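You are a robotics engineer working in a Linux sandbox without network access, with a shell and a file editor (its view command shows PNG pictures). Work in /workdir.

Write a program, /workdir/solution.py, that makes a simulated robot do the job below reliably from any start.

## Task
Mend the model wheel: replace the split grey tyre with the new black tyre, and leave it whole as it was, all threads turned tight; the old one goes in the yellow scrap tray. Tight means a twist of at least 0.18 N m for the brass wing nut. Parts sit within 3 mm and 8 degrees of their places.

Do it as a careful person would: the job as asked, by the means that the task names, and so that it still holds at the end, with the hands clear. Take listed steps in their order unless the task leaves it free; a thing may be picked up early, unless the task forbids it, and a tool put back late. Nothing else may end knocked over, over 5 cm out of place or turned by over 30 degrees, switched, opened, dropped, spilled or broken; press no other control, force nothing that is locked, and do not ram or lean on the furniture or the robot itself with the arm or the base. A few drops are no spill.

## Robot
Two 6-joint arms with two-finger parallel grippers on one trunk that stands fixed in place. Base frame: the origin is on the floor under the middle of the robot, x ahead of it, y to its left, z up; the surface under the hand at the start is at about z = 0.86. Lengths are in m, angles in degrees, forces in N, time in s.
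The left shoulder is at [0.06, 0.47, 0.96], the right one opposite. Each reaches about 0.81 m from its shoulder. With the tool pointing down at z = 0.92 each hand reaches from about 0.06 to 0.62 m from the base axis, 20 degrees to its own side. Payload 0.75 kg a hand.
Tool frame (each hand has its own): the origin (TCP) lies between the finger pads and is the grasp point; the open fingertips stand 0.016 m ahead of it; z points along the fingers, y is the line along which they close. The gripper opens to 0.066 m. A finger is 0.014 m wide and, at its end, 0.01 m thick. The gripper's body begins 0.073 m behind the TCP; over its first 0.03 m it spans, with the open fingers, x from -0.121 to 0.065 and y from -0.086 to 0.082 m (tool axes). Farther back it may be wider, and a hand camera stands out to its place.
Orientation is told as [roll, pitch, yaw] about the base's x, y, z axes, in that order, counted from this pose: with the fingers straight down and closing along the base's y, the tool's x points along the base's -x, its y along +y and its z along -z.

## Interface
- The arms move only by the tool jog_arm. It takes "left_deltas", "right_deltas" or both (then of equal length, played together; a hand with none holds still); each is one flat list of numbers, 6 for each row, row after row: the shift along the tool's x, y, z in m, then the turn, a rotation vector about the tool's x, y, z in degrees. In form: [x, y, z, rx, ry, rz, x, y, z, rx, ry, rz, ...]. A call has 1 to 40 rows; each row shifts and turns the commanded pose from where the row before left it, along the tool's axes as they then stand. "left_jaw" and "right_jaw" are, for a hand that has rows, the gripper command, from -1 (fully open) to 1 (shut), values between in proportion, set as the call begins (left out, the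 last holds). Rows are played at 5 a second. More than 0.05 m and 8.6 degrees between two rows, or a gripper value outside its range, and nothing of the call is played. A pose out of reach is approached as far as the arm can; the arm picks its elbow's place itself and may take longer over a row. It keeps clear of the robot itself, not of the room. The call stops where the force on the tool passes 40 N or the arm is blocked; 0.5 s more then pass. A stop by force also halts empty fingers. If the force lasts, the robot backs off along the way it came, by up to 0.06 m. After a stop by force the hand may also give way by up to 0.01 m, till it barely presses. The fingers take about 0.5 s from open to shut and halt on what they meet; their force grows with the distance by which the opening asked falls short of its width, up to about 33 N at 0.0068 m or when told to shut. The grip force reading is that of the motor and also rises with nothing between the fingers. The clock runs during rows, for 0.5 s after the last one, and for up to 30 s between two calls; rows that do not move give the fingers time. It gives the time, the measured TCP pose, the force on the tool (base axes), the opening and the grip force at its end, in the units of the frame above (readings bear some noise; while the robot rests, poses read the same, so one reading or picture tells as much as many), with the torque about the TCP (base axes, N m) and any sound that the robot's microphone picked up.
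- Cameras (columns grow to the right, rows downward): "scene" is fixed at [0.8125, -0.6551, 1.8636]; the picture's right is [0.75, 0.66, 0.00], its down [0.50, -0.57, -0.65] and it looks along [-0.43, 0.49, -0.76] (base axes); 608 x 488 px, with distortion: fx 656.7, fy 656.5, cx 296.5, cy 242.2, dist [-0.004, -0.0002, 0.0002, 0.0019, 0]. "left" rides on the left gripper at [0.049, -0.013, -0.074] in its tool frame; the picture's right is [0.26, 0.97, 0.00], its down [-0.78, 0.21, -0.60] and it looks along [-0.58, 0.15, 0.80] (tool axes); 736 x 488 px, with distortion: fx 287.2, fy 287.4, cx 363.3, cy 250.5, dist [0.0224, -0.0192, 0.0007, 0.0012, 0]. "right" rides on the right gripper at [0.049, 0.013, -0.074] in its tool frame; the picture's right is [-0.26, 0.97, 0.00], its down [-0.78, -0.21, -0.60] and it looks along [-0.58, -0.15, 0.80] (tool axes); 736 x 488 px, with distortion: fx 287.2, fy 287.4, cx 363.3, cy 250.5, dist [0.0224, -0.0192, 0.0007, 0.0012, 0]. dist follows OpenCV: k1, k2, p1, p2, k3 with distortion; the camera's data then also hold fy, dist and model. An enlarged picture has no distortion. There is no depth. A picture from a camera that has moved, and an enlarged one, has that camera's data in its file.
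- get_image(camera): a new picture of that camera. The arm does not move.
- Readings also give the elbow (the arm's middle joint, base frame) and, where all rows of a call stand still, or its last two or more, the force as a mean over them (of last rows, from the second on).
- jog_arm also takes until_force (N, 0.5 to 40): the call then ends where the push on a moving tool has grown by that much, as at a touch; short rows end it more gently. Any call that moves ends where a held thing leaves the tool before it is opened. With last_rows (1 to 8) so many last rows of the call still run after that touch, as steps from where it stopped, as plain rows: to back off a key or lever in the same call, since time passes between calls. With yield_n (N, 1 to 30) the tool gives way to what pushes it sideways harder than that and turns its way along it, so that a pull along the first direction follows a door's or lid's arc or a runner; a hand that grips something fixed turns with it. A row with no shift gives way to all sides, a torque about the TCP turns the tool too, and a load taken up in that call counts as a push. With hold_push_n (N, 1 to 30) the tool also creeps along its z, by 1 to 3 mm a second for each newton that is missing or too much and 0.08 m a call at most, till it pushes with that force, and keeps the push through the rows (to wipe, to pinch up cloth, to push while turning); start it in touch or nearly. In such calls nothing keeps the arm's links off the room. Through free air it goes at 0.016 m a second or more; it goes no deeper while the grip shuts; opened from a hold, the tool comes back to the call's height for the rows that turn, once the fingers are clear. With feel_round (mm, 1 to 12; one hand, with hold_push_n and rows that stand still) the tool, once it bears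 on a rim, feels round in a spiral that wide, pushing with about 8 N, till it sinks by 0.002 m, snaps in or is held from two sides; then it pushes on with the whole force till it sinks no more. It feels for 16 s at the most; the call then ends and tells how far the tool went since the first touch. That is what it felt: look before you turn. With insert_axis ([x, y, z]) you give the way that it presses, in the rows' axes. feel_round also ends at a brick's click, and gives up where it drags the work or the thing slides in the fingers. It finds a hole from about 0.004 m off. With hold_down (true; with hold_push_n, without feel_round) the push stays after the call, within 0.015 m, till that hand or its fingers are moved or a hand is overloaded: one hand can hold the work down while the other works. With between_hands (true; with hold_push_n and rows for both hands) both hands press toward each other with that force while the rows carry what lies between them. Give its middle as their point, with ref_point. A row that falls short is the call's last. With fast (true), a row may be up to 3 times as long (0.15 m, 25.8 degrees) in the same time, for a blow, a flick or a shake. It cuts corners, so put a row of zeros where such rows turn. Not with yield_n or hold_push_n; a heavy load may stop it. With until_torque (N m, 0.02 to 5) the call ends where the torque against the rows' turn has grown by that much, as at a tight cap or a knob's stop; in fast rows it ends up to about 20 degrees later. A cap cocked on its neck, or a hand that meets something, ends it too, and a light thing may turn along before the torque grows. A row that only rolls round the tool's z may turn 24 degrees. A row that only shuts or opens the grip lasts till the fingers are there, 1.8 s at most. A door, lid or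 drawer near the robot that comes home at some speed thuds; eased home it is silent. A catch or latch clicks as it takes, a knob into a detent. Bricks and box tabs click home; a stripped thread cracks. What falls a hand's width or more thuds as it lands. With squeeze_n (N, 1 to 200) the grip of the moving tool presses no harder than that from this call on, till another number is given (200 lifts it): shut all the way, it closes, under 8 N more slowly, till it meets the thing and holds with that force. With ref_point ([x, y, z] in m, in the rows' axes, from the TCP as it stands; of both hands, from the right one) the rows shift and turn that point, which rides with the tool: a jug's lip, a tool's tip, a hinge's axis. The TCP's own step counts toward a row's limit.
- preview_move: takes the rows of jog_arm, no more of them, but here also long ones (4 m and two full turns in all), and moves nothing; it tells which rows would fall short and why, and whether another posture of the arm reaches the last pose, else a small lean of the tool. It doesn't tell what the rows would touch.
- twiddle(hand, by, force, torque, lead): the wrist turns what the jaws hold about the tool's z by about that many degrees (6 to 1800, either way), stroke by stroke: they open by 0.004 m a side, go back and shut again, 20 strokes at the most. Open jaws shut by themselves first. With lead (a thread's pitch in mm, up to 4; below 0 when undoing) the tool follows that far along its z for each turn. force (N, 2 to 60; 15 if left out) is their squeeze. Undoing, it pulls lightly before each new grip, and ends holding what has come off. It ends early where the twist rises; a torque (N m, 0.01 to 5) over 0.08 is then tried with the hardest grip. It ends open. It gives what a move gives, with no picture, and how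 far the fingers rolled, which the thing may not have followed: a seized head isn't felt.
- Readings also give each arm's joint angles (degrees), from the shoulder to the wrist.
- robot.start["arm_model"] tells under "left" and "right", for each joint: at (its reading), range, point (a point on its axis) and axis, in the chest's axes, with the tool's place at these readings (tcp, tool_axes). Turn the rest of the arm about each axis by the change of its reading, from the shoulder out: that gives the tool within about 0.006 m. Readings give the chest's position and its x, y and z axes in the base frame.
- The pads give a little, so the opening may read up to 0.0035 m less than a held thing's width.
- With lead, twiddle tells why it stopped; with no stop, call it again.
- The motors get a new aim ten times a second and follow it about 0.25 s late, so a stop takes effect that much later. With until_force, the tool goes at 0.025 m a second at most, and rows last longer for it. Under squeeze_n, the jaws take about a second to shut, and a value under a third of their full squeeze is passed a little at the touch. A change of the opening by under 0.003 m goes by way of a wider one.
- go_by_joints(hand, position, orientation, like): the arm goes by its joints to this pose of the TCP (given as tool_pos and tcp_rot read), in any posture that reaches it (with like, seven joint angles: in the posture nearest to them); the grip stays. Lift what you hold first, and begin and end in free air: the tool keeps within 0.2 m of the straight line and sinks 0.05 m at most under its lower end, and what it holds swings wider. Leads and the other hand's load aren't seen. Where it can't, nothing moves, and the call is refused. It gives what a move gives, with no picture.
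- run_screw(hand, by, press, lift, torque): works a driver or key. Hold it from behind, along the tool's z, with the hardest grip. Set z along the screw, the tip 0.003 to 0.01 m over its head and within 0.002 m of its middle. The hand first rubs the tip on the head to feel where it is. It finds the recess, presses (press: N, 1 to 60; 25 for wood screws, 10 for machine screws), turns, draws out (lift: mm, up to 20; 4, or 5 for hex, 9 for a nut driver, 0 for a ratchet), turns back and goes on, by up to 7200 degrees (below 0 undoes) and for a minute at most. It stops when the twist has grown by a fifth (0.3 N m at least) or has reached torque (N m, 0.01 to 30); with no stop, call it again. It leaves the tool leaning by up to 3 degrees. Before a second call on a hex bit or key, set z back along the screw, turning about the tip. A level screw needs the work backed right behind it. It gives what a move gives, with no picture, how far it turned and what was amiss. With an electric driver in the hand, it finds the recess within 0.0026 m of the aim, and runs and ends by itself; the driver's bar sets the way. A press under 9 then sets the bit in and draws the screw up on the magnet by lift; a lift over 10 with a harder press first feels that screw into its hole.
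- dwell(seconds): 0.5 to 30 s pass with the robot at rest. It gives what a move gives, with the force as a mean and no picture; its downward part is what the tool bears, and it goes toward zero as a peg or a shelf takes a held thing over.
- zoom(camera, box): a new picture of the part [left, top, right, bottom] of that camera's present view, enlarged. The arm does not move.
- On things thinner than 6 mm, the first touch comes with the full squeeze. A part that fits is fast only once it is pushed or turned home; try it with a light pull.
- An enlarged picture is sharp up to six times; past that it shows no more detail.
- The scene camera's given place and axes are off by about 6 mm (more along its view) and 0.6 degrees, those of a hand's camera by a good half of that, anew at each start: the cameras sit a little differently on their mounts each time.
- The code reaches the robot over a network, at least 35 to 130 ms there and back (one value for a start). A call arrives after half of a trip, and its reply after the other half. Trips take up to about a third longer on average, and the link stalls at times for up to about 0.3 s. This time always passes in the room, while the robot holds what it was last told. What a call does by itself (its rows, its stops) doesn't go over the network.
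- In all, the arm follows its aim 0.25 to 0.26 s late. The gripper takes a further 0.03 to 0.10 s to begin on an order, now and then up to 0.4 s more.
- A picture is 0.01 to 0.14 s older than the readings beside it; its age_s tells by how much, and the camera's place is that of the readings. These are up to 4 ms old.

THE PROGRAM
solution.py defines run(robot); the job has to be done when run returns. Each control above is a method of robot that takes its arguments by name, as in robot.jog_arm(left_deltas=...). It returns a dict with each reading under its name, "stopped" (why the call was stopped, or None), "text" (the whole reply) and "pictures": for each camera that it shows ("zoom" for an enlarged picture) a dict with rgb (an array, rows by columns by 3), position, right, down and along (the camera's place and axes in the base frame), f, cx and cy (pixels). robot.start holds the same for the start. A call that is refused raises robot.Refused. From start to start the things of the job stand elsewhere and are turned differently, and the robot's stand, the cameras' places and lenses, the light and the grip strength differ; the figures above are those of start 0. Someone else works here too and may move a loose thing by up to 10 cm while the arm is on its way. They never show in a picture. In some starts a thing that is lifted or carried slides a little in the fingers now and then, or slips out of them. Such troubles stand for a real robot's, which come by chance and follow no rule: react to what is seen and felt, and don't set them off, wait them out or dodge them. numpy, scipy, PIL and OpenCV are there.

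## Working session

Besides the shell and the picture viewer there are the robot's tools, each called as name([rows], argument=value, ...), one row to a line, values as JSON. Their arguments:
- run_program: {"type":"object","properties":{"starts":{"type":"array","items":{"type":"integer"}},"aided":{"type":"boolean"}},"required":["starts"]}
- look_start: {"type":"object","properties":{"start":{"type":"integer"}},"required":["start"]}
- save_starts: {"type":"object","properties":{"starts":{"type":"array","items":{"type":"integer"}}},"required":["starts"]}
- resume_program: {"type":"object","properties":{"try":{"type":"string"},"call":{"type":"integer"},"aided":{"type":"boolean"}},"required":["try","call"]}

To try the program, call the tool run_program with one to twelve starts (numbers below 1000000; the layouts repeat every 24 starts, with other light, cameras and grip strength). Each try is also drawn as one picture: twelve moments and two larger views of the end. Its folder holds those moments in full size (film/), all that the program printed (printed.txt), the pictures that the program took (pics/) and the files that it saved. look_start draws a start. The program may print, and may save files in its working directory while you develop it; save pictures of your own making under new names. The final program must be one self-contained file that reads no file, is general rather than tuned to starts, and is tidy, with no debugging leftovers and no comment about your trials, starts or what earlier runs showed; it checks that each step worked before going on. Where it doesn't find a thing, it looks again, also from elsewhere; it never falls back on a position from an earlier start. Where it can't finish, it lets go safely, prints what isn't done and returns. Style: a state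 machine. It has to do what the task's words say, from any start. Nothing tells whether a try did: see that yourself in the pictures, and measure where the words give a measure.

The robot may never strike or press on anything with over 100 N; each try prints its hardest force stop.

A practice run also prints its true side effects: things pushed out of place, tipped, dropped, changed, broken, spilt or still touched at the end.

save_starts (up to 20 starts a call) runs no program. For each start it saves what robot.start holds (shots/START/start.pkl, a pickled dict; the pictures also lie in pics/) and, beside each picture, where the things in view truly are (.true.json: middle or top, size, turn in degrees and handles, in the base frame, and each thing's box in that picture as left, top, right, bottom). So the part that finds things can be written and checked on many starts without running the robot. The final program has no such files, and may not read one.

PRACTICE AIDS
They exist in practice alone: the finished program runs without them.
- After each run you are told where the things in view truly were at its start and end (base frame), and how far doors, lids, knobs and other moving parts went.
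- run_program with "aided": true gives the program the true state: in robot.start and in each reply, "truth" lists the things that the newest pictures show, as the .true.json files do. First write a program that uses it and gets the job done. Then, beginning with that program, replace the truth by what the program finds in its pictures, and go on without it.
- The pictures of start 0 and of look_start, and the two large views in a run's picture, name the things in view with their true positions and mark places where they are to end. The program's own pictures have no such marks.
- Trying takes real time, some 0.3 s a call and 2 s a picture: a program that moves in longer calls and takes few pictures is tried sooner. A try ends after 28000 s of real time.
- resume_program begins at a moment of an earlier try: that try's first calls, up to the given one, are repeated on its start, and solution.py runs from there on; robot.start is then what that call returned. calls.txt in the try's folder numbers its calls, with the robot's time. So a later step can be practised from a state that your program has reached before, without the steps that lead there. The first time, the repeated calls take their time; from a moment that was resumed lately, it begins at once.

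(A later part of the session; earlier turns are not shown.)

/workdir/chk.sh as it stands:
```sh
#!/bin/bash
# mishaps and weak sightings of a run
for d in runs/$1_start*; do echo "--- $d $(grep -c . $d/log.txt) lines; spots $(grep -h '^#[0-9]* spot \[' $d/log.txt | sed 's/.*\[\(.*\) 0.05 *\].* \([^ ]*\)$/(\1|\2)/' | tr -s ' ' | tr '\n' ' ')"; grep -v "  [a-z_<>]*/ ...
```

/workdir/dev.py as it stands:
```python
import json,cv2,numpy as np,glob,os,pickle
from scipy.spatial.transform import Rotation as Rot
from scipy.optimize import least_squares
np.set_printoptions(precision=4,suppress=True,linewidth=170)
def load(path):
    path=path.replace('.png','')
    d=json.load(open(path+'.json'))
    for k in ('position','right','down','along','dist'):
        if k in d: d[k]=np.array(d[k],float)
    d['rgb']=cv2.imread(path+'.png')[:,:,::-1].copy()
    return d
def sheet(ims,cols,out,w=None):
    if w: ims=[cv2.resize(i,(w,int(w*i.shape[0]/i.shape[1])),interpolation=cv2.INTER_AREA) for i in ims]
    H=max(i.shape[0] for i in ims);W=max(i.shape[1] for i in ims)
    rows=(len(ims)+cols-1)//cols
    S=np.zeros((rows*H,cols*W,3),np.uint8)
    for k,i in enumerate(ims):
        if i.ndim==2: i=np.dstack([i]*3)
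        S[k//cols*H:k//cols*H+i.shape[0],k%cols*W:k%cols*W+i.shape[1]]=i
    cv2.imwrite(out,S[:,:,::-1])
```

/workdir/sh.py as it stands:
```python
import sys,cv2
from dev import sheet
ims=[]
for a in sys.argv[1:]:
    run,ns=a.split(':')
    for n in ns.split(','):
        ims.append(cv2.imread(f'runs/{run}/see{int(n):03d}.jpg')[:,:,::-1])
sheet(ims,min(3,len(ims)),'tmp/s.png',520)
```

run_program(starts=[42,43,44,45,46,47,48,49,50,51,52,53], aided=false)

```text
start 42: the program ran to its end; ended at 699 s after 627 calls; force stops 0; side effects: none; picture: runs/038_start42/film.png
truly, at the start (base frame, m): new black tyre middle [0.427, 0.035, 0.872], turned 33.0 degrees; red bead ring middle [0.4, 0.13, 0.922], turned -90.0 degrees; brass wing nut middle [0.4, 0.13, 0.935], turned -90.0 degrees; split grey tyre middle [0.4, 0.13, 0.906], turned -90.0 degrees; yellow scrap tray top [0.379, 0.256, 0.864], turned -88.0 degrees; yellow scrap tray middle [0.379, 0.256, 0.872], turned -88.0 degrees; right catch of the spare battery middle [0.596, 0.15, 0.919], slid to -0.0 (shut 0.0, open 0.003); battery charger plug middle [0.65, 0.348, 0.96], turned 0.0 degrees; spare drill battery middle [0.63, 0.15, 0.918], turned 0.0 degrees; battery charger cord middle [0.625, 0.29, 0.874]; white USB test lamp middle [0.597, -0.319, 0.864], turned 105.0 degrees; battery charger middle [0.63, 0.13, 0.884], turned 0.0 degrees; failed grey print with shifted layers middle [0.556, 0.031, 0.867], turned 164.0 degrees
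truly, at the end (base frame, m): new black tyre middle [0.4, 0.131, 0.906], turned 26.0 degrees; red bead ring middle [0.4, 0.131, 0.922], turned -60.0 degrees; brass wing nut middle [0.4, 0.13, 0.934], turned -126.0 degrees; split grey tyre middle [0.376, 0.258, 0.876], turned -44.0 degrees; yellow scrap tray top [0.379, 0.256, 0.864], turned -88.0 degrees; yellow scrap tray middle [0.379, 0.256, 0.872], turned -88.0 degrees; white USB test lamp middle [0.597, -0.319, 0.864], turned 105.0 degrees; battery charger plug middle [0.65, 0.348, 0.96], turned 0.0 degrees; battery charger cord middle [0.625, 0.29, 0.874]; right catch of the spare battery middle [0.596, 0.15, 0.919], slid to -0.0 (shut 0.0, open 0.003)
truly, parts that move: right catch of the spare battery slides from 0 (shut) to 3 (open) mm: -0 at the start, -0 to -0 on the way, -0 at the end
Done: the new tyre is on, the wing nut is tight and the old tyre is in the tray.

start 43: the program ran to its end; ended at 939 s after 841 calls; force stops 0; side effects: none; picture: runs/038_start43/film.png
truly, at the start (base frame, m): new black tyre middle [0.463, -0.184, 0.872], turned -45.0 degrees; red bead ring middle [0.4, 0.03, 0.922], turned -90.0 degrees; brass wing nut middle [0.4, 0.03, 0.935], turned -90.0 degrees; split grey tyre middle [0.4, 0.03, 0.906], turned -90.0 degrees; yellow scrap tray top [0.461, 0.157, 0.864], turned -113.0 degrees; yellow scrap tray middle [0.461, 0.157, 0.872], turned -113.0 degrees; failed grey print with shifted layers middle [0.556, -0.069, 0.867], turned 164.0 degrees; right catch of the spare battery middle [0.596, 0.05, 0.919], slid to -0.0 (shut 0.0, open 0.003); spare drill battery middle [0.63, 0.05, 0.918], turned 0.0 degrees; battery charger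 plug middle [0.65, 0.248, 0.96], turned 0.0 degrees; battery charger cord middle [0.625, 0.19, 0.874]; battery charger middle [0.63, 0.03, 0.884], turned 0.0 degrees; left catch of the spare battery middle [0.664, 0.05, 0.919], slid to -0.0 (shut 0.0, open 0.003)
truly, at the end (base frame, m): new black tyre middle [0.4, 0.03, 0.906], turned -28.0 degrees; red bead ring middle [0.4, 0.031, 0.922], turned 28.0 degrees; brass wing nut middle [0.4, 0.03, 0.934], turned -132.0 degrees; split grey tyre middle [0.458, 0.16, 0.876], turned -36.0 degrees; yellow scrap tray top [0.461, 0.157, 0.864], turned -113.0 degrees; white USB test lamp middle [0.597, -0.419, 0.864], turned 105.0 degrees; yellow scrap tray middle [0.461, 0.157, 0.872], turned -113.0 degrees; battery charger plug middle [0.65, 0.248, 0.96], turned 0.0 degrees
truly, parts that move: right catch of the spare battery slides from 0 (shut) to 3 (open) mm: -0 at the start, -0 to -0 on the way, -0 at the end; left catch of the spare battery slides from 0 (shut) to 3 (open) mm: -0 at the start, -0 to -0 on the way, -0 at the end
Done: the new tyre is on, the wing nut is tight and the old tyre is in the tray.

start 44: the program ran to its end; ended at 743 s after 677 calls; force stops 0; side effects: none; picture: runs/038_start44/film.png
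truly, at the start (base frame, m): new black tyre middle [0.469, -0.015, 0.872], turned 165.0 degrees; red bead ring middle [0.4, 0.08, 0.922], turned -90.0 degrees; brass wing nut middle [0.4, 0.08, 0.935], turned -90.0 degrees; split grey tyre middle [0.4, 0.08, 0.906], turned -90.0 degrees; yellow scrap tray top [0.432, 0.205, 0.864], turned -79.0 degrees; yellow scrap tray middle [0.432, 0.205, 0.872], turned -79.0 degrees; battery charger plug middle [0.65, 0.298, 0.96], turned 0.0 degrees; failed grey print with shifted layers middle [0.556, -0.019, 0.867], turned 164.0 degrees; right catch of the spare battery middle [0.596, 0.1, 0.919], slid to -0.0 (shut 0.0, open 0.003); battery charger cord middle [0.625, 0.24, 0.874]; spare drill battery middle [0.63, 0.1, 0.918], turned 0.0 degrees; battery charger middle [0.63, 0.08, 0.884], turned 0.0 degrees; wooden backing block middle [0.65, -0.14, 0.879], turned 94.0 degrees
truly, at the end (base frame, m): new black tyre middle [0.4, 0.08, 0.906], turned 157.0 degrees; red bead ring middle [0.4, 0.08, 0.922], turned -61.0 degrees; brass wing nut middle [0.4, 0.08, 0.934], turned -127.0 degrees; split grey tyre middle [0.433, 0.207, 0.876], turned -45.0 degrees; yellow scrap tray top [0.432, 0.205, 0.864], turned -79.0 degrees; yellow scrap tray middle [0.432, 0.205, 0.872], turned -79.0 degrees; white USB test lamp middle [0.597, -0.369, 0.864], turned 105.0 degrees; battery charger plug middle [0.65, 0.298, 0.96], turned 0.0 degrees; battery charger cord middle [0.625, 0.24, 0.874]
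truly, parts that move: right catch of the spare battery slides from 0 (shut) to 3 (open) mm: -0 at the start, -0 to -0 on the way, -0 at the end
Done: the new tyre is on, the wing nut is tight and the old tyre is in the tray.

start 45: the program ran to its end; ended at 790 s after 721 calls; force stops 0; side effects: none; picture: runs/038_start45/film.png
truly, at the start (base frame, m): new black tyre middle [0.322, 0.032, 0.872], turned -43.0 degrees; red bead ring middle [0.4, 0.03, 0.922], turned -90.0 degrees; brass wing nut middle [0.4, 0.03, 0.935], turned -90.0 degrees; split grey tyre middle [0.4, 0.03, 0.906], turned -90.0 degrees; yellow scrap tray top [0.407, 0.186, 0.864], turned -125.0 degrees; yellow scrap tray middle [0.407, 0.186, 0.872], turned -125.0 degrees; failed grey print with shifted layers middle [0.556, -0.069, 0.867], turned 164.0 degrees; right catch of the spare battery middle [0.596, 0.05, 0.919], slid to -0.0 (shut 0.0, open 0.003); battery charger plug middle [0.65, 0.248, 0.96], turned 0.0 degrees; spare drill battery middle [0.63, 0.05, 0.918], turned 0.0 degrees; battery charger cord middle [0.625, 0.19, 0.874]; battery charger middle [0.63, 0.03, 0.884], turned 0.0 degrees
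truly, at the end (base frame, m): new black tyre middle [0.4, 0.03, 0.906], turned -151.0 degrees; red bead ring middle [0.4, 0.031, 0.922], turned -160.0 degrees; brass wing nut middle [0.4, 0.03, 0.934], turned -135.0 degrees; split grey tyre middle [0.408, 0.187, 0.876], turned -49.0 degrees; yellow scrap tray top [0.407, 0.186, 0.864], turned -125.0 degrees; yellow scrap tray middle [0.407, 0.186, 0.872], turned -125.0 degrees; white USB test lamp middle [0.597, -0.419, 0.864], turned 105.0 degrees; battery charger plug middle [0.65, 0.248, 0.96], turned 0.0 degrees
truly, parts that move: right catch of the spare battery slides from 0 (shut) to 3 (open) mm: -0 at the start, -0 to -0 on the way, -0 at the end
Done: the new tyre is on, the wing nut is tight and the old tyre is in the tray.

start 46: the program ran to its end; ended at 933 s after 763 calls; force stops 0; side effects: none; picture: runs/038_start46/film.png
truly, at the start (base frame, m): new black tyre middle [0.472, -0.194, 0.872], turned 162.0 degrees; red bead ring middle [0.4, -0.07, 0.922], turned -90.0 degrees; brass wing nut middle [0.4, -0.07, 0.935], turned -90.0 degrees; split grey tyre middle [0.4, -0.07, 0.906], turned -90.0 degrees; yellow scrap tray top [0.479, 0.095, 0.864], turned -56.0 degrees; yellow scrap tray middle [0.479, 0.095, 0.872], turned -56.0 degrees; failed grey print with shifted layers middle [0.556, -0.169, 0.867], turned 164.0 degrees; right catch of the spare battery middle [0.596, -0.05, 0.919], slid to -0.0 (shut 0.0, open 0.003); spare drill battery middle [0.63, -0.05, 0.918], turned 0.0 degrees; battery charger plug middle [0.65, 0.148, 0.96], turned 0.0 degrees; battery charger middle [0.63, -0.07, 0.884], turned 0.0 degrees; battery charger cord middle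 [0.625, 0.09, 0.874]; wooden backing block middle [0.65, -0.29, 0.879], turned 94.0 degrees
truly, at the end (base frame, m): new black tyre middle [0.4, -0.07, 0.906], turned 177.0 degrees; red bead ring middle [0.399, -0.07, 0.922], turned -54.0 degrees; brass wing nut middle [0.4, -0.07, 0.934], turned -32.0 degrees; split grey tyre middle [0.482, 0.095, 0.876], turned -24.0 degrees; yellow scrap tray top [0.479, 0.095, 0.864], turned -56.0 degrees; white USB test lamp middle [0.597, -0.519, 0.864], turned 105.0 degrees; failed grey print with shifted layers middle [0.556, -0.169, 0.867], turned 164.0 degrees; wooden backing block middle [0.65, -0.29, 0.879], turned 94.0 degrees; yellow scrap tray middle [0.479, 0.095, 0.872], turned -56.0 degrees
truly, parts that move: right catch of the spare battery slides from 0 (shut) to 3 (open) mm: -0 at the start, -0 to -0 on the way, -0 at the end
Done: the new tyre is on, the wing nut is tight and the old tyre is in the tray.

start 47: the program ran to its end; ended at 812 s after 713 calls; force stops 0; side effects: none; picture: runs/038_start47/film.png
truly, at the start (base frame, m): new black tyre middle [0.419, -0.053, 0.872], turned 41.0 degrees; red bead ring middle [0.45, 0.08, 0.922], turned -90.0 degrees; brass wing nut middle [0.45, 0.08, 0.935], turned -90.0 degrees; split grey tyre middle [0.45, 0.08, 0.906], turned -90.0 degrees; yellow scrap tray top [0.494, 0.198, 0.864], turned -86.0 degrees; yellow scrap tray middle [0.494, 0.198, 0.872], turned -86.0 degrees; right catch of the spare battery middle [0.646, 0.1, 0.919], slid to -0.0 (shut 0.0, open 0.003); failed grey print with shifted layers middle [0.606, -0.019, 0.867], turned 164.0 degrees; spare drill battery middle [0.68, 0.1, 0.918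], turned 0.0 degrees; battery charger plug middle [0.7, 0.298, 0.96], turned 0.0 degrees; battery charger cord middle [0.675, 0.24, 0.874]
truly, at the end (base frame, m): new black tyre middle [0.45, 0.08, 0.906], turned 79.0 degrees; red bead ring middle [0.45, 0.08, 0.922], turned -21.0 degrees; brass wing nut middle [0.45, 0.08, 0.934], turned 52.0 degrees; split grey tyre middle [0.495, 0.201, 0.876], turned -41.0 degrees; yellow scrap tray top [0.494, 0.198, 0.864], turned -86.0 degrees; yellow scrap tray middle [0.494, 0.198, 0.872], turned -86.0 degrees; silver wheel rim middle [0.45, 0.08, 0.911], turned -64.0 degrees; white USB test lamp middle [0.647, -0.369, 0.864], turned 105.0 degrees; battery charger plug middle [0.7, 0.298, 0.96], turned 0.0 degrees
truly, parts that move: right catch of the spare battery slides from 0 (shut) to 3 (open) mm: -0 at the start, -0 to -0 on the way, -0 at the end; left catch of the spare battery slides from 0 (shut) to 3 (open) mm: -0 at the start, -0 to -0 on the way, -0 at the end
Mishap: the wing nut is not well in the hand
Done: the new tyre is on, the wing nut is tight and the old tyre is in the tray.

start 48: the program ran to its end; ended at 773 s after 640 calls; force stops 0; side effects: none; picture: runs/038_start48/film.png
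truly, at the start (base frame, m): new black tyre middle [0.509, -0.176, 0.872], turned 136.0 degrees; red bead ring middle [0.4, -0.17, 0.922], turned -90.0 degrees; brass wing nut middle [0.4, -0.17, 0.935], turned -90.0 degrees; split grey tyre middle [0.4, -0.17, 0.906], turned -90.0 degrees; yellow scrap tray top [0.395, 0.01, 0.864], turned -81.0 degrees; yellow scrap tray middle [0.395, 0.01, 0.872], turned -81.0 degrees; failed grey print with shifted layers middle [0.556, -0.269, 0.867], turned 164.0 degrees; battery charger plug middle [0.65, 0.048, 0.96], turned 0.0 degrees; right catch of the spare battery middle [0.597, -0.15, 0.919], slid to -0.0 (shut 0.0, open 0.003); battery charger cord middle [0.625, -0.01, 0.874]; spare drill battery middle [0.63, -0.15, 0.918], turned 0.0 degrees
truly, at the end (base frame, m): new black tyre middle [0.4, -0.17, 0.906], turned 139.0 degrees; red bead ring middle [0.4, -0.17, 0.922], turned -64.0 degrees; brass wing nut middle [0.4, -0.17, 0.934], turned -38.0 degrees; split grey tyre middle [0.396, 0.01, 0.876], turned -43.0 degrees; yellow scrap tray top [0.395, 0.01, 0.864], turned -81.0 degrees; failed grey print with shifted layers middle [0.556, -0.269, 0.867], turned 164.0 degrees; wooden backing block middle [0.65, -0.39, 0.879], turned 94.0 degrees; white USB test lamp middle [0.597, -0.619, 0.864], turned 105.0 degrees; right catch of the spare battery middle [0.597, -0.15, 0.919], slid to -0.0 (shut 0.0, open 0.003)
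truly, parts that move: right catch of the spare battery slides from 0 (shut) to 3 (open) mm: -0 at the start, -0 to -0 on the way, -0 at the end
Mishap: stopped in row 2 (right hand): the held thing left the tool; the commanded pose is now the measured one
Done: the new tyre is on, the wing nut is tight and the old tyre is in the tray.

start 49: the program ran to its end; ended at 773 s after 656 calls; force stops 0; side effects: none; picture: runs/038_start49/film.png
truly, at the start (base frame, m): new black tyre middle [0.342, -0.13, 0.872], turned -162.0 degrees; red bead ring middle [0.4, -0.07, 0.922], turned -90.0 degrees; brass wing nut middle [0.4, -0.07, 0.935], turned -90.0 degrees; split grey tyre middle [0.4, -0.07, 0.906], turned -90.0 degrees; yellow scrap tray top [0.419, 0.062, 0.864], turned -99.0 degrees; yellow scrap tray middle [0.419, 0.062, 0.872], turned -99.0 degrees; failed grey print with shifted layers middle [0.556, -0.169, 0.867], turned 164.0 degrees; right catch of the spare battery middle [0.596, -0.05, 0.919], slid to -0.0 (shut 0.0, open 0.003); battery charger plug middle [0.65, 0.148, 0.96], turned 0.0 degrees; spare drill battery middle [0.63, -0.05, 0.918], turned 0.0 degrees; battery charger cord middle [0.625, 0.09, 0.874]; battery charger middle [0.63, -0.07, 0.884], turned 0.0 degrees; wooden backing block middle [0.65, -0.29, 0.879], turned 94.0 degrees
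truly, at the end (base frame, m): new black tyre middle [0.4, -0.07, 0.906], turned -122.0 degrees; red bead ring middle [0.4, -0.07, 0.922], turned -67.0 degrees; brass wing nut middle [0.4, -0.07, 0.934], turned 147.0 degrees; split grey tyre middle [0.413, 0.062, 0.876], turned -45.0 degrees; yellow scrap tray top [0.419, 0.062, 0.864], turned -99.0 degrees; white USB test lamp middle [0.597, -0.519, 0.864], turned 105.0 degrees; wooden backing block middle [0.65, -0.29, 0.879], turned 94.0 degrees; yellow scrap tray middle [0.419, 0.062, 0.872], turned -99.0 degrees
truly, parts that move: right catch of the spare battery slides from 0 (shut) to 3 (open) mm: -0 at the start, -0 to -0 on the way, -0 at the end
Done: the new tyre is on, the wing nut is tight and the old tyre is in the tray.

start 50: the program ran to its end; ended at 878 s after 779 calls; force stops 0; side effects: none; picture: runs/038_start50/film.png
truly, at the start (base frame, m): new black tyre middle [0.452, -0.194, 0.872], turned -25.0 degrees; red bead ring middle [0.4, 0.03, 0.922], turned -90.0 degrees; brass wing nut middle [0.4, 0.03, 0.935], turned -90.0 degrees; split grey tyre middle [0.4, 0.03, 0.906], turned -90.0 degrees; yellow scrap tray top [0.376, 0.167, 0.864], turned -70.0 degrees; yellow scrap tray middle [0.376, 0.167, 0.872], turned -70.0 degrees; right catch of the spare battery middle [0.596, 0.05, 0.919], slid to -0.0 (shut 0.0, open 0.003); failed grey print with shifted layers middle [0.556, -0.069, 0.867], turned 164.0 degrees; battery charger plug middle [0.65, 0.248, 0.96], turned 0.0 degrees; spare drill battery middle [0.63, 0.05, 0.918], turned 0.0 degrees; battery charger cord middle [0.625, 0.19, 0.874]; battery charger middle [0.63, 0.03, 0.884],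 turned 0.0 degrees; left catch of the spare battery middle [0.664, 0.05, 0.919], slid to -0.0 (shut 0.0, open 0.003)
truly, at the end (base frame, m): new black tyre middle [0.4, 0.03, 0.906], turned -54.0 degrees; red bead ring middle [0.4, 0.029, 0.922], turned -33.0 degrees; brass wing nut middle [0.4, 0.03, 0.934], turned -137.0 degrees; split grey tyre middle [0.38, 0.164, 0.876], turned -39.0 degrees; yellow scrap tray top [0.376, 0.167, 0.864], turned -70.0 degrees; yellow scrap tray middle [0.376, 0.167, 0.872], turned -70.0 degrees; white USB test lamp middle [0.597, -0.419, 0.864], turned 105.0 degrees; battery charger plug middle [0.65, 0.248, 0.96], turned 0.0 degrees; silver wheel rim middle [0.4, 0.03, 0.911], turned -64.0 degrees; battery charger cord middle [0.625, 0.19, 0.874]
truly, parts that move: right catch of the spare battery slides from 0 (shut) to 3 (open) mm: -0 at the start, -0 to -0 on the way, -0 at the end; left catch of the spare battery slides from 0 (shut) to 3 (open) mm: -0 at the start, -0 to -0 on the way, -0 at the end
Mishap: the bead ring is not as it should be
Done: the new tyre is on, the wing nut is tight and the old tyre is in the tray.

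start 51: the program ran to its end; ended at 932 s after 798 calls; force stops 0; side effects: none; picture: runs/038_start51/film.png
truly, at the start (base frame, m): new black tyre middle [0.491, -0.095, 0.872], turned -75.0 degrees; red bead ring middle [0.4, -0.07, 0.922], turned -90.0 degrees; brass wing nut middle [0.4, -0.07, 0.935], turned -90.0 degrees; split grey tyre middle [0.4, -0.07, 0.906], turned -90.0 degrees; yellow scrap tray top [0.462, 0.07, 0.864], turned -106.0 degrees; yellow scrap tray middle [0.462, 0.07, 0.872], turned -106.0 degrees; failed grey print with shifted layers middle [0.556, -0.169, 0.867], turned 164.0 degrees; right catch of the spare battery middle [0.596, -0.05, 0.919], slid to -0.0 (shut 0.0, open 0.003); battery charger plug middle [0.65, 0.148, 0.96], turned 0.0 degrees; spare drill battery middle [0.63, -0.05, 0.918], turned 0.0 degrees; battery charger cord middle [0.625, 0.09, 0.874]; battery charger middle [0.63, -0.07, 0.884], turned 0.0 degrees; wooden backing block middle [0.65, -0.29, 0.879], turned 94.0 degrees
truly, at the end (base frame, m): new black tyre middle [0.4, -0.07, 0.906], turned -77.0 degrees; red bead ring middle [0.4, -0.07, 0.922], turned -62.0 degrees; brass wing nut middle [0.4, -0.07, 0.934], turned 148.0 degrees; split grey tyre middle [0.466, 0.073, 0.876], turned -86.0 degrees; yellow scrap tray top [0.462, 0.07, 0.864], turned -106.0 degrees; white USB test lamp middle [0.597, -0.519, 0.864], turned 105.0 degrees; failed grey print with shifted layers middle [0.556, -0.169, 0.867], turned 164.0 degrees; wooden backing block middle [0.65, -0.29, 0.879], turned 94.0 degrees
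truly, parts that move: right catch of the spare battery slides from 0 (shut) to 3 (open) mm: -0 at the start, -0 to -0 on the way, -0 at the end
Mishap: the wing nut is not as it should be
Done: the new tyre is on, the wing nut is tight and the old tyre is in the tray.

start 52: the program ran to its end; ended at 956 s after 809 calls; force stops 0; side effects: none; picture: runs/038_start52/film.png
truly, at the start (base frame, m): new black tyre middle [0.332, -0.074, 0.872], turned 77.0 degrees; red bead ring middle [0.4, -0.07, 0.922], turned -90.0 degrees; brass wing nut middle [0.4, -0.07, 0.935], turned -90.0 degrees; split grey tyre middle [0.4, -0.07, 0.906], turned -90.0 degrees; yellow scrap tray top [0.403, 0.079, 0.864], turned -65.0 degrees; yellow scrap tray middle [0.403, 0.079, 0.872], turned -65.0 degrees; failed grey print with shifted layers middle [0.556, -0.169, 0.867], turned 164.0 degrees; right catch of the spare battery middle [0.596, -0.05, 0.919], slid to -0.0 (shut 0.0, open 0.003); battery charger plug middle [0.65, 0.148, 0.96], turned 0.0 degrees; battery charger cord middle [0.625, 0.09, 0.874]; spare drill battery middle [0.63, -0.05, 0.918], turned 0.0 degrees; battery charger middle [0.63, -0.07, 0.884], turned 0.0 degrees
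truly, at the end (base frame, m): new black tyre middle [0.4, -0.07, 0.906], turned 103.0 degrees; red bead ring middle [0.399, -0.07, 0.922], turned -62.0 degrees; brass wing nut middle [0.4, -0.07, 0.934], turned -31.0 degrees; split grey tyre middle [0.403, 0.083, 0.876], turned 34.0 degrees; yellow scrap tray top [0.404, 0.079, 0.864], turned -65.0 degrees; white USB test lamp middle [0.597, -0.519, 0.864], turned 105.0 degrees; failed grey print with shifted layers middle [0.556, -0.169, 0.867], turned 164.0 degrees; yellow scrap tray middle [0.404, 0.079, 0.872], turned -65.0 degrees; wooden backing block middle [0.65, -0.29, 0.879], turned 94.0 degrees
truly, parts that move: right catch of the spare battery slides from 0 (shut) to 3 (open) mm: -0 at the start, -0 to -0 on the way, -0 at the end; left catch of the spare battery slides from 0 (shut) to 3 (open) mm: -0 at the start, -0 to -0 on the way, -0 at the end
Done: the new tyre is on, the wing nut is tight and the old tyre is in the tray.

start 53: the program ran to its end; ended at 882 s after 736 calls; force stops 0; side effects: none; picture: runs/038_start53/film.png
truly, at the start (base frame, m): new black tyre middle [0.474, 0.078, 0.872], turned -139.0 degrees; red bead ring middle [0.4, 0.08, 0.922], turned -90.0 degrees; brass wing nut middle [0.4, 0.08, 0.935], turned -90.0 degrees; split grey tyre middle [0.4, 0.08, 0.906], turned -90.0 degrees; yellow scrap tray top [0.443, -0.136, 0.864], turned 92.0 degrees; yellow scrap tray middle [0.443, -0.136, 0.872], turned 92.0 degrees; right catch of the spare battery middle [0.596, 0.1, 0.919], slid to -0.0 (shut 0.0, open 0.003); failed grey print with shifted layers middle [0.556, -0.019, 0.867], turned 164.0 degrees; spare drill battery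 middle [0.63, 0.1, 0.918], turned 0.0 degrees; battery charger plug middle [0.65, 0.298, 0.96], turned 0.0 degrees; battery charger cord middle [0.625, 0.24, 0.874]; battery charger middle [0.63, 0.08, 0.884], turned 0.0 degrees; left catch of the spare battery middle [0.664, 0.1, 0.919], slid to -0.0 (shut 0.0, open 0.003); wooden backing block middle [0.65, -0.14, 0.879], turned 94.0 degrees
truly, at the end (base frame, m): new black tyre middle [0.4, 0.08, 0.906], turned -168.0 degrees; red bead ring middle [0.4, 0.08, 0.922], turned -75.0 degrees; brass wing nut middle [0.4, 0.08, 0.934], turned -133.0 degrees; split grey tyre middle [0.45, -0.129, 0.876], turned -83.0 degrees; yellow scrap tray top [0.443, -0.136, 0.864], turned 92.0 degrees; white USB test lamp middle [0.597, -0.369, 0.864], turned 105.0 degrees; battery charger plug middle [0.65, 0.298, 0.96], turned 0.0 degrees; yellow scrap tray middle [0.443, -0.136, 0.872], turned 92.0 degrees; battery charger cord middle [0.625, 0.24, 0.874]
truly, parts that move: right catch of the spare battery slides from 0 (shut) to 3 (open) mm: -0 at the start, -0 to -0 on the way, -0 at the end; left catch of the spare battery slides from 0 (shut) to 3 (open) mm: -0 at the start, -0 to -0 on the way, -0 at the end
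Done: the new tyre is on, the wing nut is tight and the old tyre is in the tray.
```

```bash
cd /workdir && ./chk.sh 038
```

```text
--- runs/038_start42 663 lines; spots (0.1 0.036|0.2194) (-0.054 -0.09 |0.0812) 
#139 SEE25 undo_nut red bead ring [  0.2  -0.4 917.8] tilt 0.7 yaw -0 m=0.36 
--- runs/038_start43 883 lines; spots (-0.076 0.074 |0.064) (-0.062 0.194 |0.078) (-0.076 -0.072 |0.064) 
#220 SEE27 undo_nut red bead ring [ -0.1  -0.4 918.2] tilt 2.8 yaw -0 m=0.36 
--- runs/038_start44 713 lines; spots (-0.078 -0.07 |0.052) (-0.024 -0.102 |0.1119) 
#168 SEE27 undo_nut red bead ring [  0.3  -0.6 918. ] tilt 3.1 yaw 0 m=0.39 
--- runs/038_start45 757 lines; spots (0.082 0.068|0.204) (0.122 0.122|0.218) 
#165 SEE25 undo_nut red bead ring [  0.8  -0.5 918.5] tilt 2.3 yaw -0 m=0.35 
--- runs/038_start46 805 lines; spots (-0.016 -0.104 |0.1148) (-0.002 -0.164 |0.1232) (-0.06 0.092 |0.072) 
#191 SEE27 undo_nut red bead ring [  0.3   0.3 918.8] tilt 0.6 yaw 0 m=0.32 
--- runs/038_start47 751 lines; spots (-0.072 0.078 |0.06) (-0.054 0.216 |0.07) 
#197 SEE26 undo_nut red bead ring [  0.2  -0.1 918.8] tilt 2.6 yaw 0 m=0.38 
#567 MISHAP the wing nut is not well in the hand
--- runs/038_start48 676 lines; spots (-0.032 -0.1 |0.102) ( 0.066 -0.082 |0.1498) 
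#161 SEE27 undo_nut red bead ring [  0.1   0.3 918.4] tilt 2.3 yaw 0 m=0.34 
#170 MISHAP stopped in row 2 (right hand): the held thing left the tool; the commanded pose is now the measure
--- runs/038_start49 692 lines; spots (-0.04 -0.136 |0.0979) ( 0.032 -0.1 |0.144) 
#156 SEE26 undo_nut red bead ring [  0.1   0.3 918.7] tilt 2.3 yaw 0 m=0.31 
--- runs/038_start50 822 lines; spots (0.09 0.174|0.166) (0.108 0.116|0.148) (-0.082 -0.036 |0.048) 
#139 SEE25 undo_nut red bead ring [ -0.1  -0.5 917.7] tilt 0.5 yaw 0 m=0.37 
#280 SEE33 in_hand grey tyre [-18.8 128.4 902.2] tilt 5.6 yaw 15 m=0.37 
#472 SEE51 spot red bead ring [109.4  97.9 857. ] tilt 0.7 yaw 24 m=0.01 
#472 MISHAP the bead ring is not as it should be
--- runs/038_start51 840 lines; spots (-0.032 -0.1 |0.1) ( 0.032 -0.1 |0.162) (-0.07 0.08 |0.062) 
#164 SEE24 undo_nut red bead ring [  0.6   0.9 918.6] tilt 2.9 yaw 0 m=0.40 
#174 SEE25 in_hand brass wing nut [-29.  -99.2 901.4] tilt 6.1 yaw -135 m=0.35 
#565 SEE54 spot brass wing nut [-22.6 -81.  862.3] tilt 2.2 yaw -123 m=0.01 
#565 MISHAP the wing nut is not as it should be
--- runs/038_start52 851 lines; spots (-0.032 -0.1 |0.148) ( 0.068 -0.08 |0.1522) (-0.118 0.062 |0.062) 
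#200 SEE27 undo_nut red bead ring [ -0.1  -0.8 918.2] tilt 0.2 yaw 0 m=0.40 
--- runs/038_start53 778 lines; spots (-0.032 0.1 |0.1) (0.038 0.098|0.158) (-0.04 -0.098 |0.0955) 
#163 SEE25 undo_nut red bead ring [ -0.4  -0.2 918.2] tilt 3.4 yaw 0 m=0.37 
```

View /workdir/runs/038_start47/film.png

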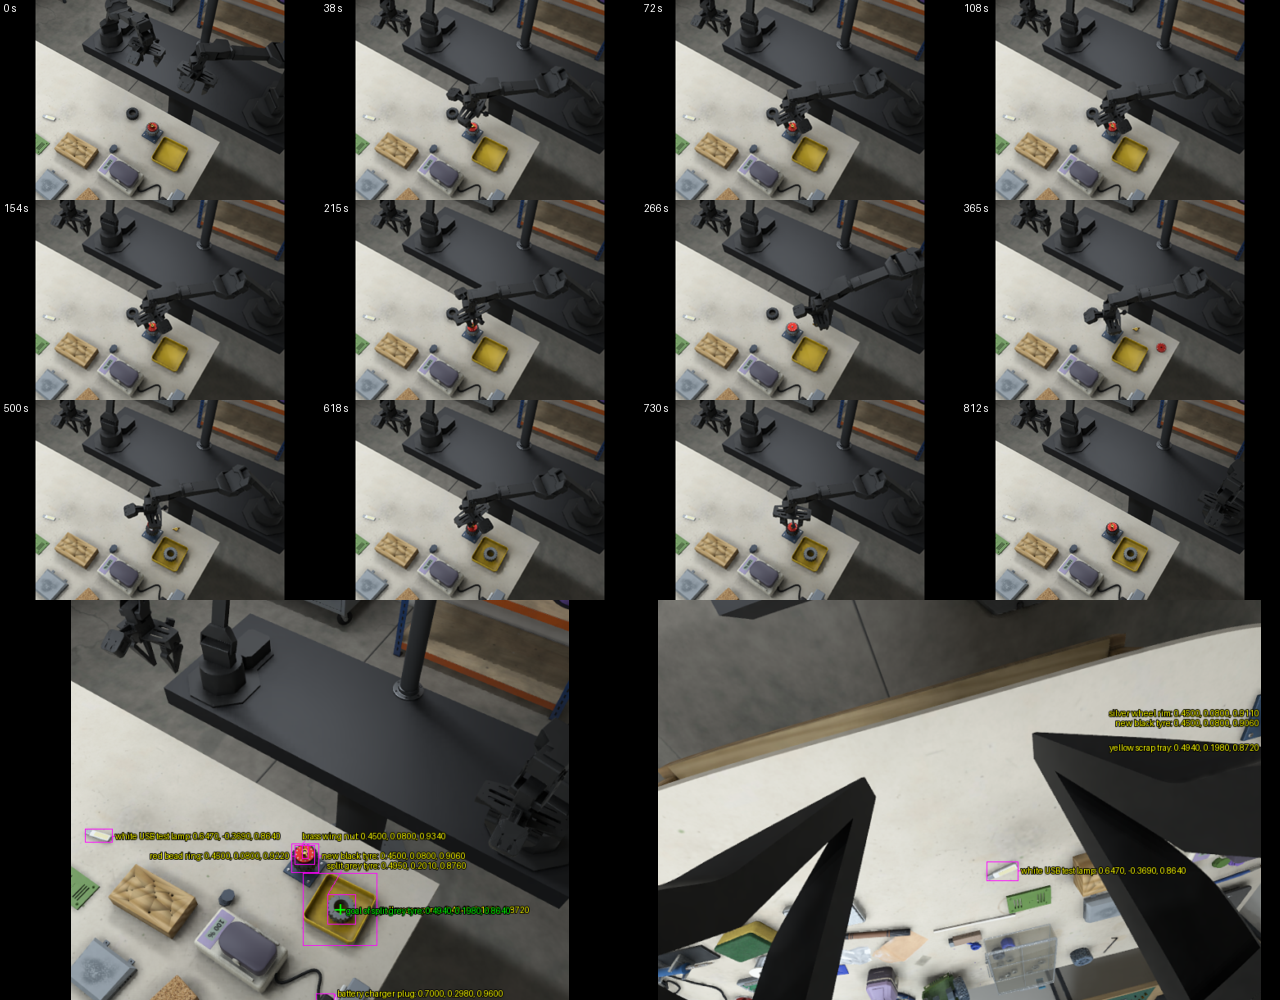

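```bash
cd /workdir && awk -F'[# ]' '$2>=548 && $2<=578' runs/038_start47/log.txt | grep -v "creep/nudge" | cut -c1-180; python3 sh.py 038_start51:25 038_start50:33 038_start49:26
```

```text
#558 came to 0.9325
#559   _run_code/start_nut/roll_to l foot=[  0.9  -0.2 930.7] lean=[ 0.2 -4.8] roll=-139 aim=[-2.2  1.  -8.1] gap=13.0 F=[-7.5 -0.7  3.7] Tz=0.02  
#560   _run_code/start_nut/nudge l foot=[  0.6  -0.5 930.8] lean=[ 0.3 -4.8] roll=-140 aim=[-2.3  1.4 -0.2] gap=13.0 F=[-8.3 -1.2 -2.2] Tz=0.03  
#561   start_nut/release_nut/open_to l p=[ -1.6  -1.6 944.1] lean=[ 3.3 -2.5] roll=-140 aim=[-1.9  1.8  2.7] gap=40.1 F=[-0.1  0.3 -1.3] Tz=-0.01  
#562   see_nut/close_up/look l p=[ -1.6  -1.6 944.2] lean=[ 3.3 -2.5] roll=-140 aim=[-1.9  1.8  2.6] gap=40.1 F=[-0.4  0.1 -0.8] Tz=0.0  
#563 SEE48 see_nut brass wing nut [ -0.2   0.1 931.3] tilt 1.0 yaw 170 m=0.74 
#563 == drive_nut call 563 t=574 real=860
#564   drive_nut/grip_nut/roll_to l p=[ -1.9   1.  945.1] lean=[ 3.8 -2.5] roll=35 aim=[0.2 0.2 1.7] gap=40.1 F=[-9.7  0.4 -2.4] Tz=-0.01  
#565   grip_nut/centre/nudge l p=[ -1.2   0.3 945.9] lean=[ 3.5 -2.5] roll=35 aim=[0.6 0.7 0.9] gap=40.1 F=[-10.9  -0.3  -2. ] Tz=0.0  
#566   grip_nut/centre/nudge l p=[ -0.3  -0.1 945.9] lean=[ 3.3 -2.5] roll=35 aim=[0.4 0.7 0.9] gap=40.1 F=[-0.3 -0.6  0.4] Tz=0.0  
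#567   grip_nut/shut/open_to l p=[ -0.1  -0.1 946. ] lean=[ 3.2 -2.6] roll=35 aim=[0.3 0.6 0.8] gap=32.6 F=[3.  0.2 3.9] Tz=0.02  
#567 MISHAP the wing nut is not well in the hand
#568   _run_code/recover/open_to l p=[  0.   -0.2 945.9] lean=[ 3.2 -2.6] roll=35 aim=[0.2 0.6 0.9] gap=42.0 F=[2.8 0.2 1.6] Tz=0.01  
#569   recover/rise/move l p=[  1.3  -0.6 978.2] lean=[-1.7 -2.4] roll=35 aim=[-1.4 -0.1 12. ] gap=42.0 F=[13.5  0.8  2.2] Tz=0.01  
#570   recover/rise/move l p=[  2.1   0.1 988.4] lean=[-3.6 -2.4] roll=35 aim=[-1.7 -1.2 12.7] gap=42.0 F=[11.7 -0.1  2.5] Tz=0.03  
#571   _run_code/recover/open_to l p=[  2.8  -0.5 987.7] lean=[-3.9 -2.5] roll=35 aim=[-2.7 -1.2 13.4] gap=66.0 F=[6.1 0.6 2.7] Tz=0.01  
#571 == drive_nut call 571 t=586 real=874
#572   from_over_the_axle/travel/move l p=[ -15.6   14.3 1001.4] lean=[-0.1 -0.1] roll=0 aim=[-2.   0.5 11.1] gap=66.0 F=[10.2  0.8  1.4] Tz=0.0  
#573   from_over_the_axle/travel/move l p=[ -14.7   15.2 1001.6] lean=[-0.1 -0.1] roll=0 aim=[-0.8  0.4  9.5] gap=66.0 F=[ 0.3  0.5 -1. ] Tz=0.03  
#574   locate/close_up/look l p=[ -14.7   15.1 1001.9] lean=[-0.1 -0.1] roll=0 aim=[-0.8  0.4  9.2] gap=66.0 F=[ 2.  -0.3 -1.3] Tz=0.02  
#575 SEE49 search brass wing nut [  1.4  -0.9 928.6] tilt 1.6 yaw 68 m=0.70 
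#576   grip_nut/travel/move l p=[ -0.9   1.9 999.6] lean=[-4.1  0.2] roll=113 aim=[ 1.4 -0.9 -0.7] gap=66.0 F=[-10.2  -0.5  -2.1] Tz=0.0  
#577   grip_nut/travel/move l p=[  1.5  -0.3 980.5] lean=[-3.8  0.2] roll=114 aim=[ 0.2 -1.9 -4.5] gap=66.0 F=[2.2 0.5 2. ] Tz=-0.01  
#578   drive_nut/grip_nut/open_to l p=[  1.5  -0.1 978.9] lean=[-3.7 -0.1] roll=114 aim=[ 0.4 -2.  -2.9] gap=40.0 F=[-1.2 -0.1  1.7] Tz=-0.01  
```

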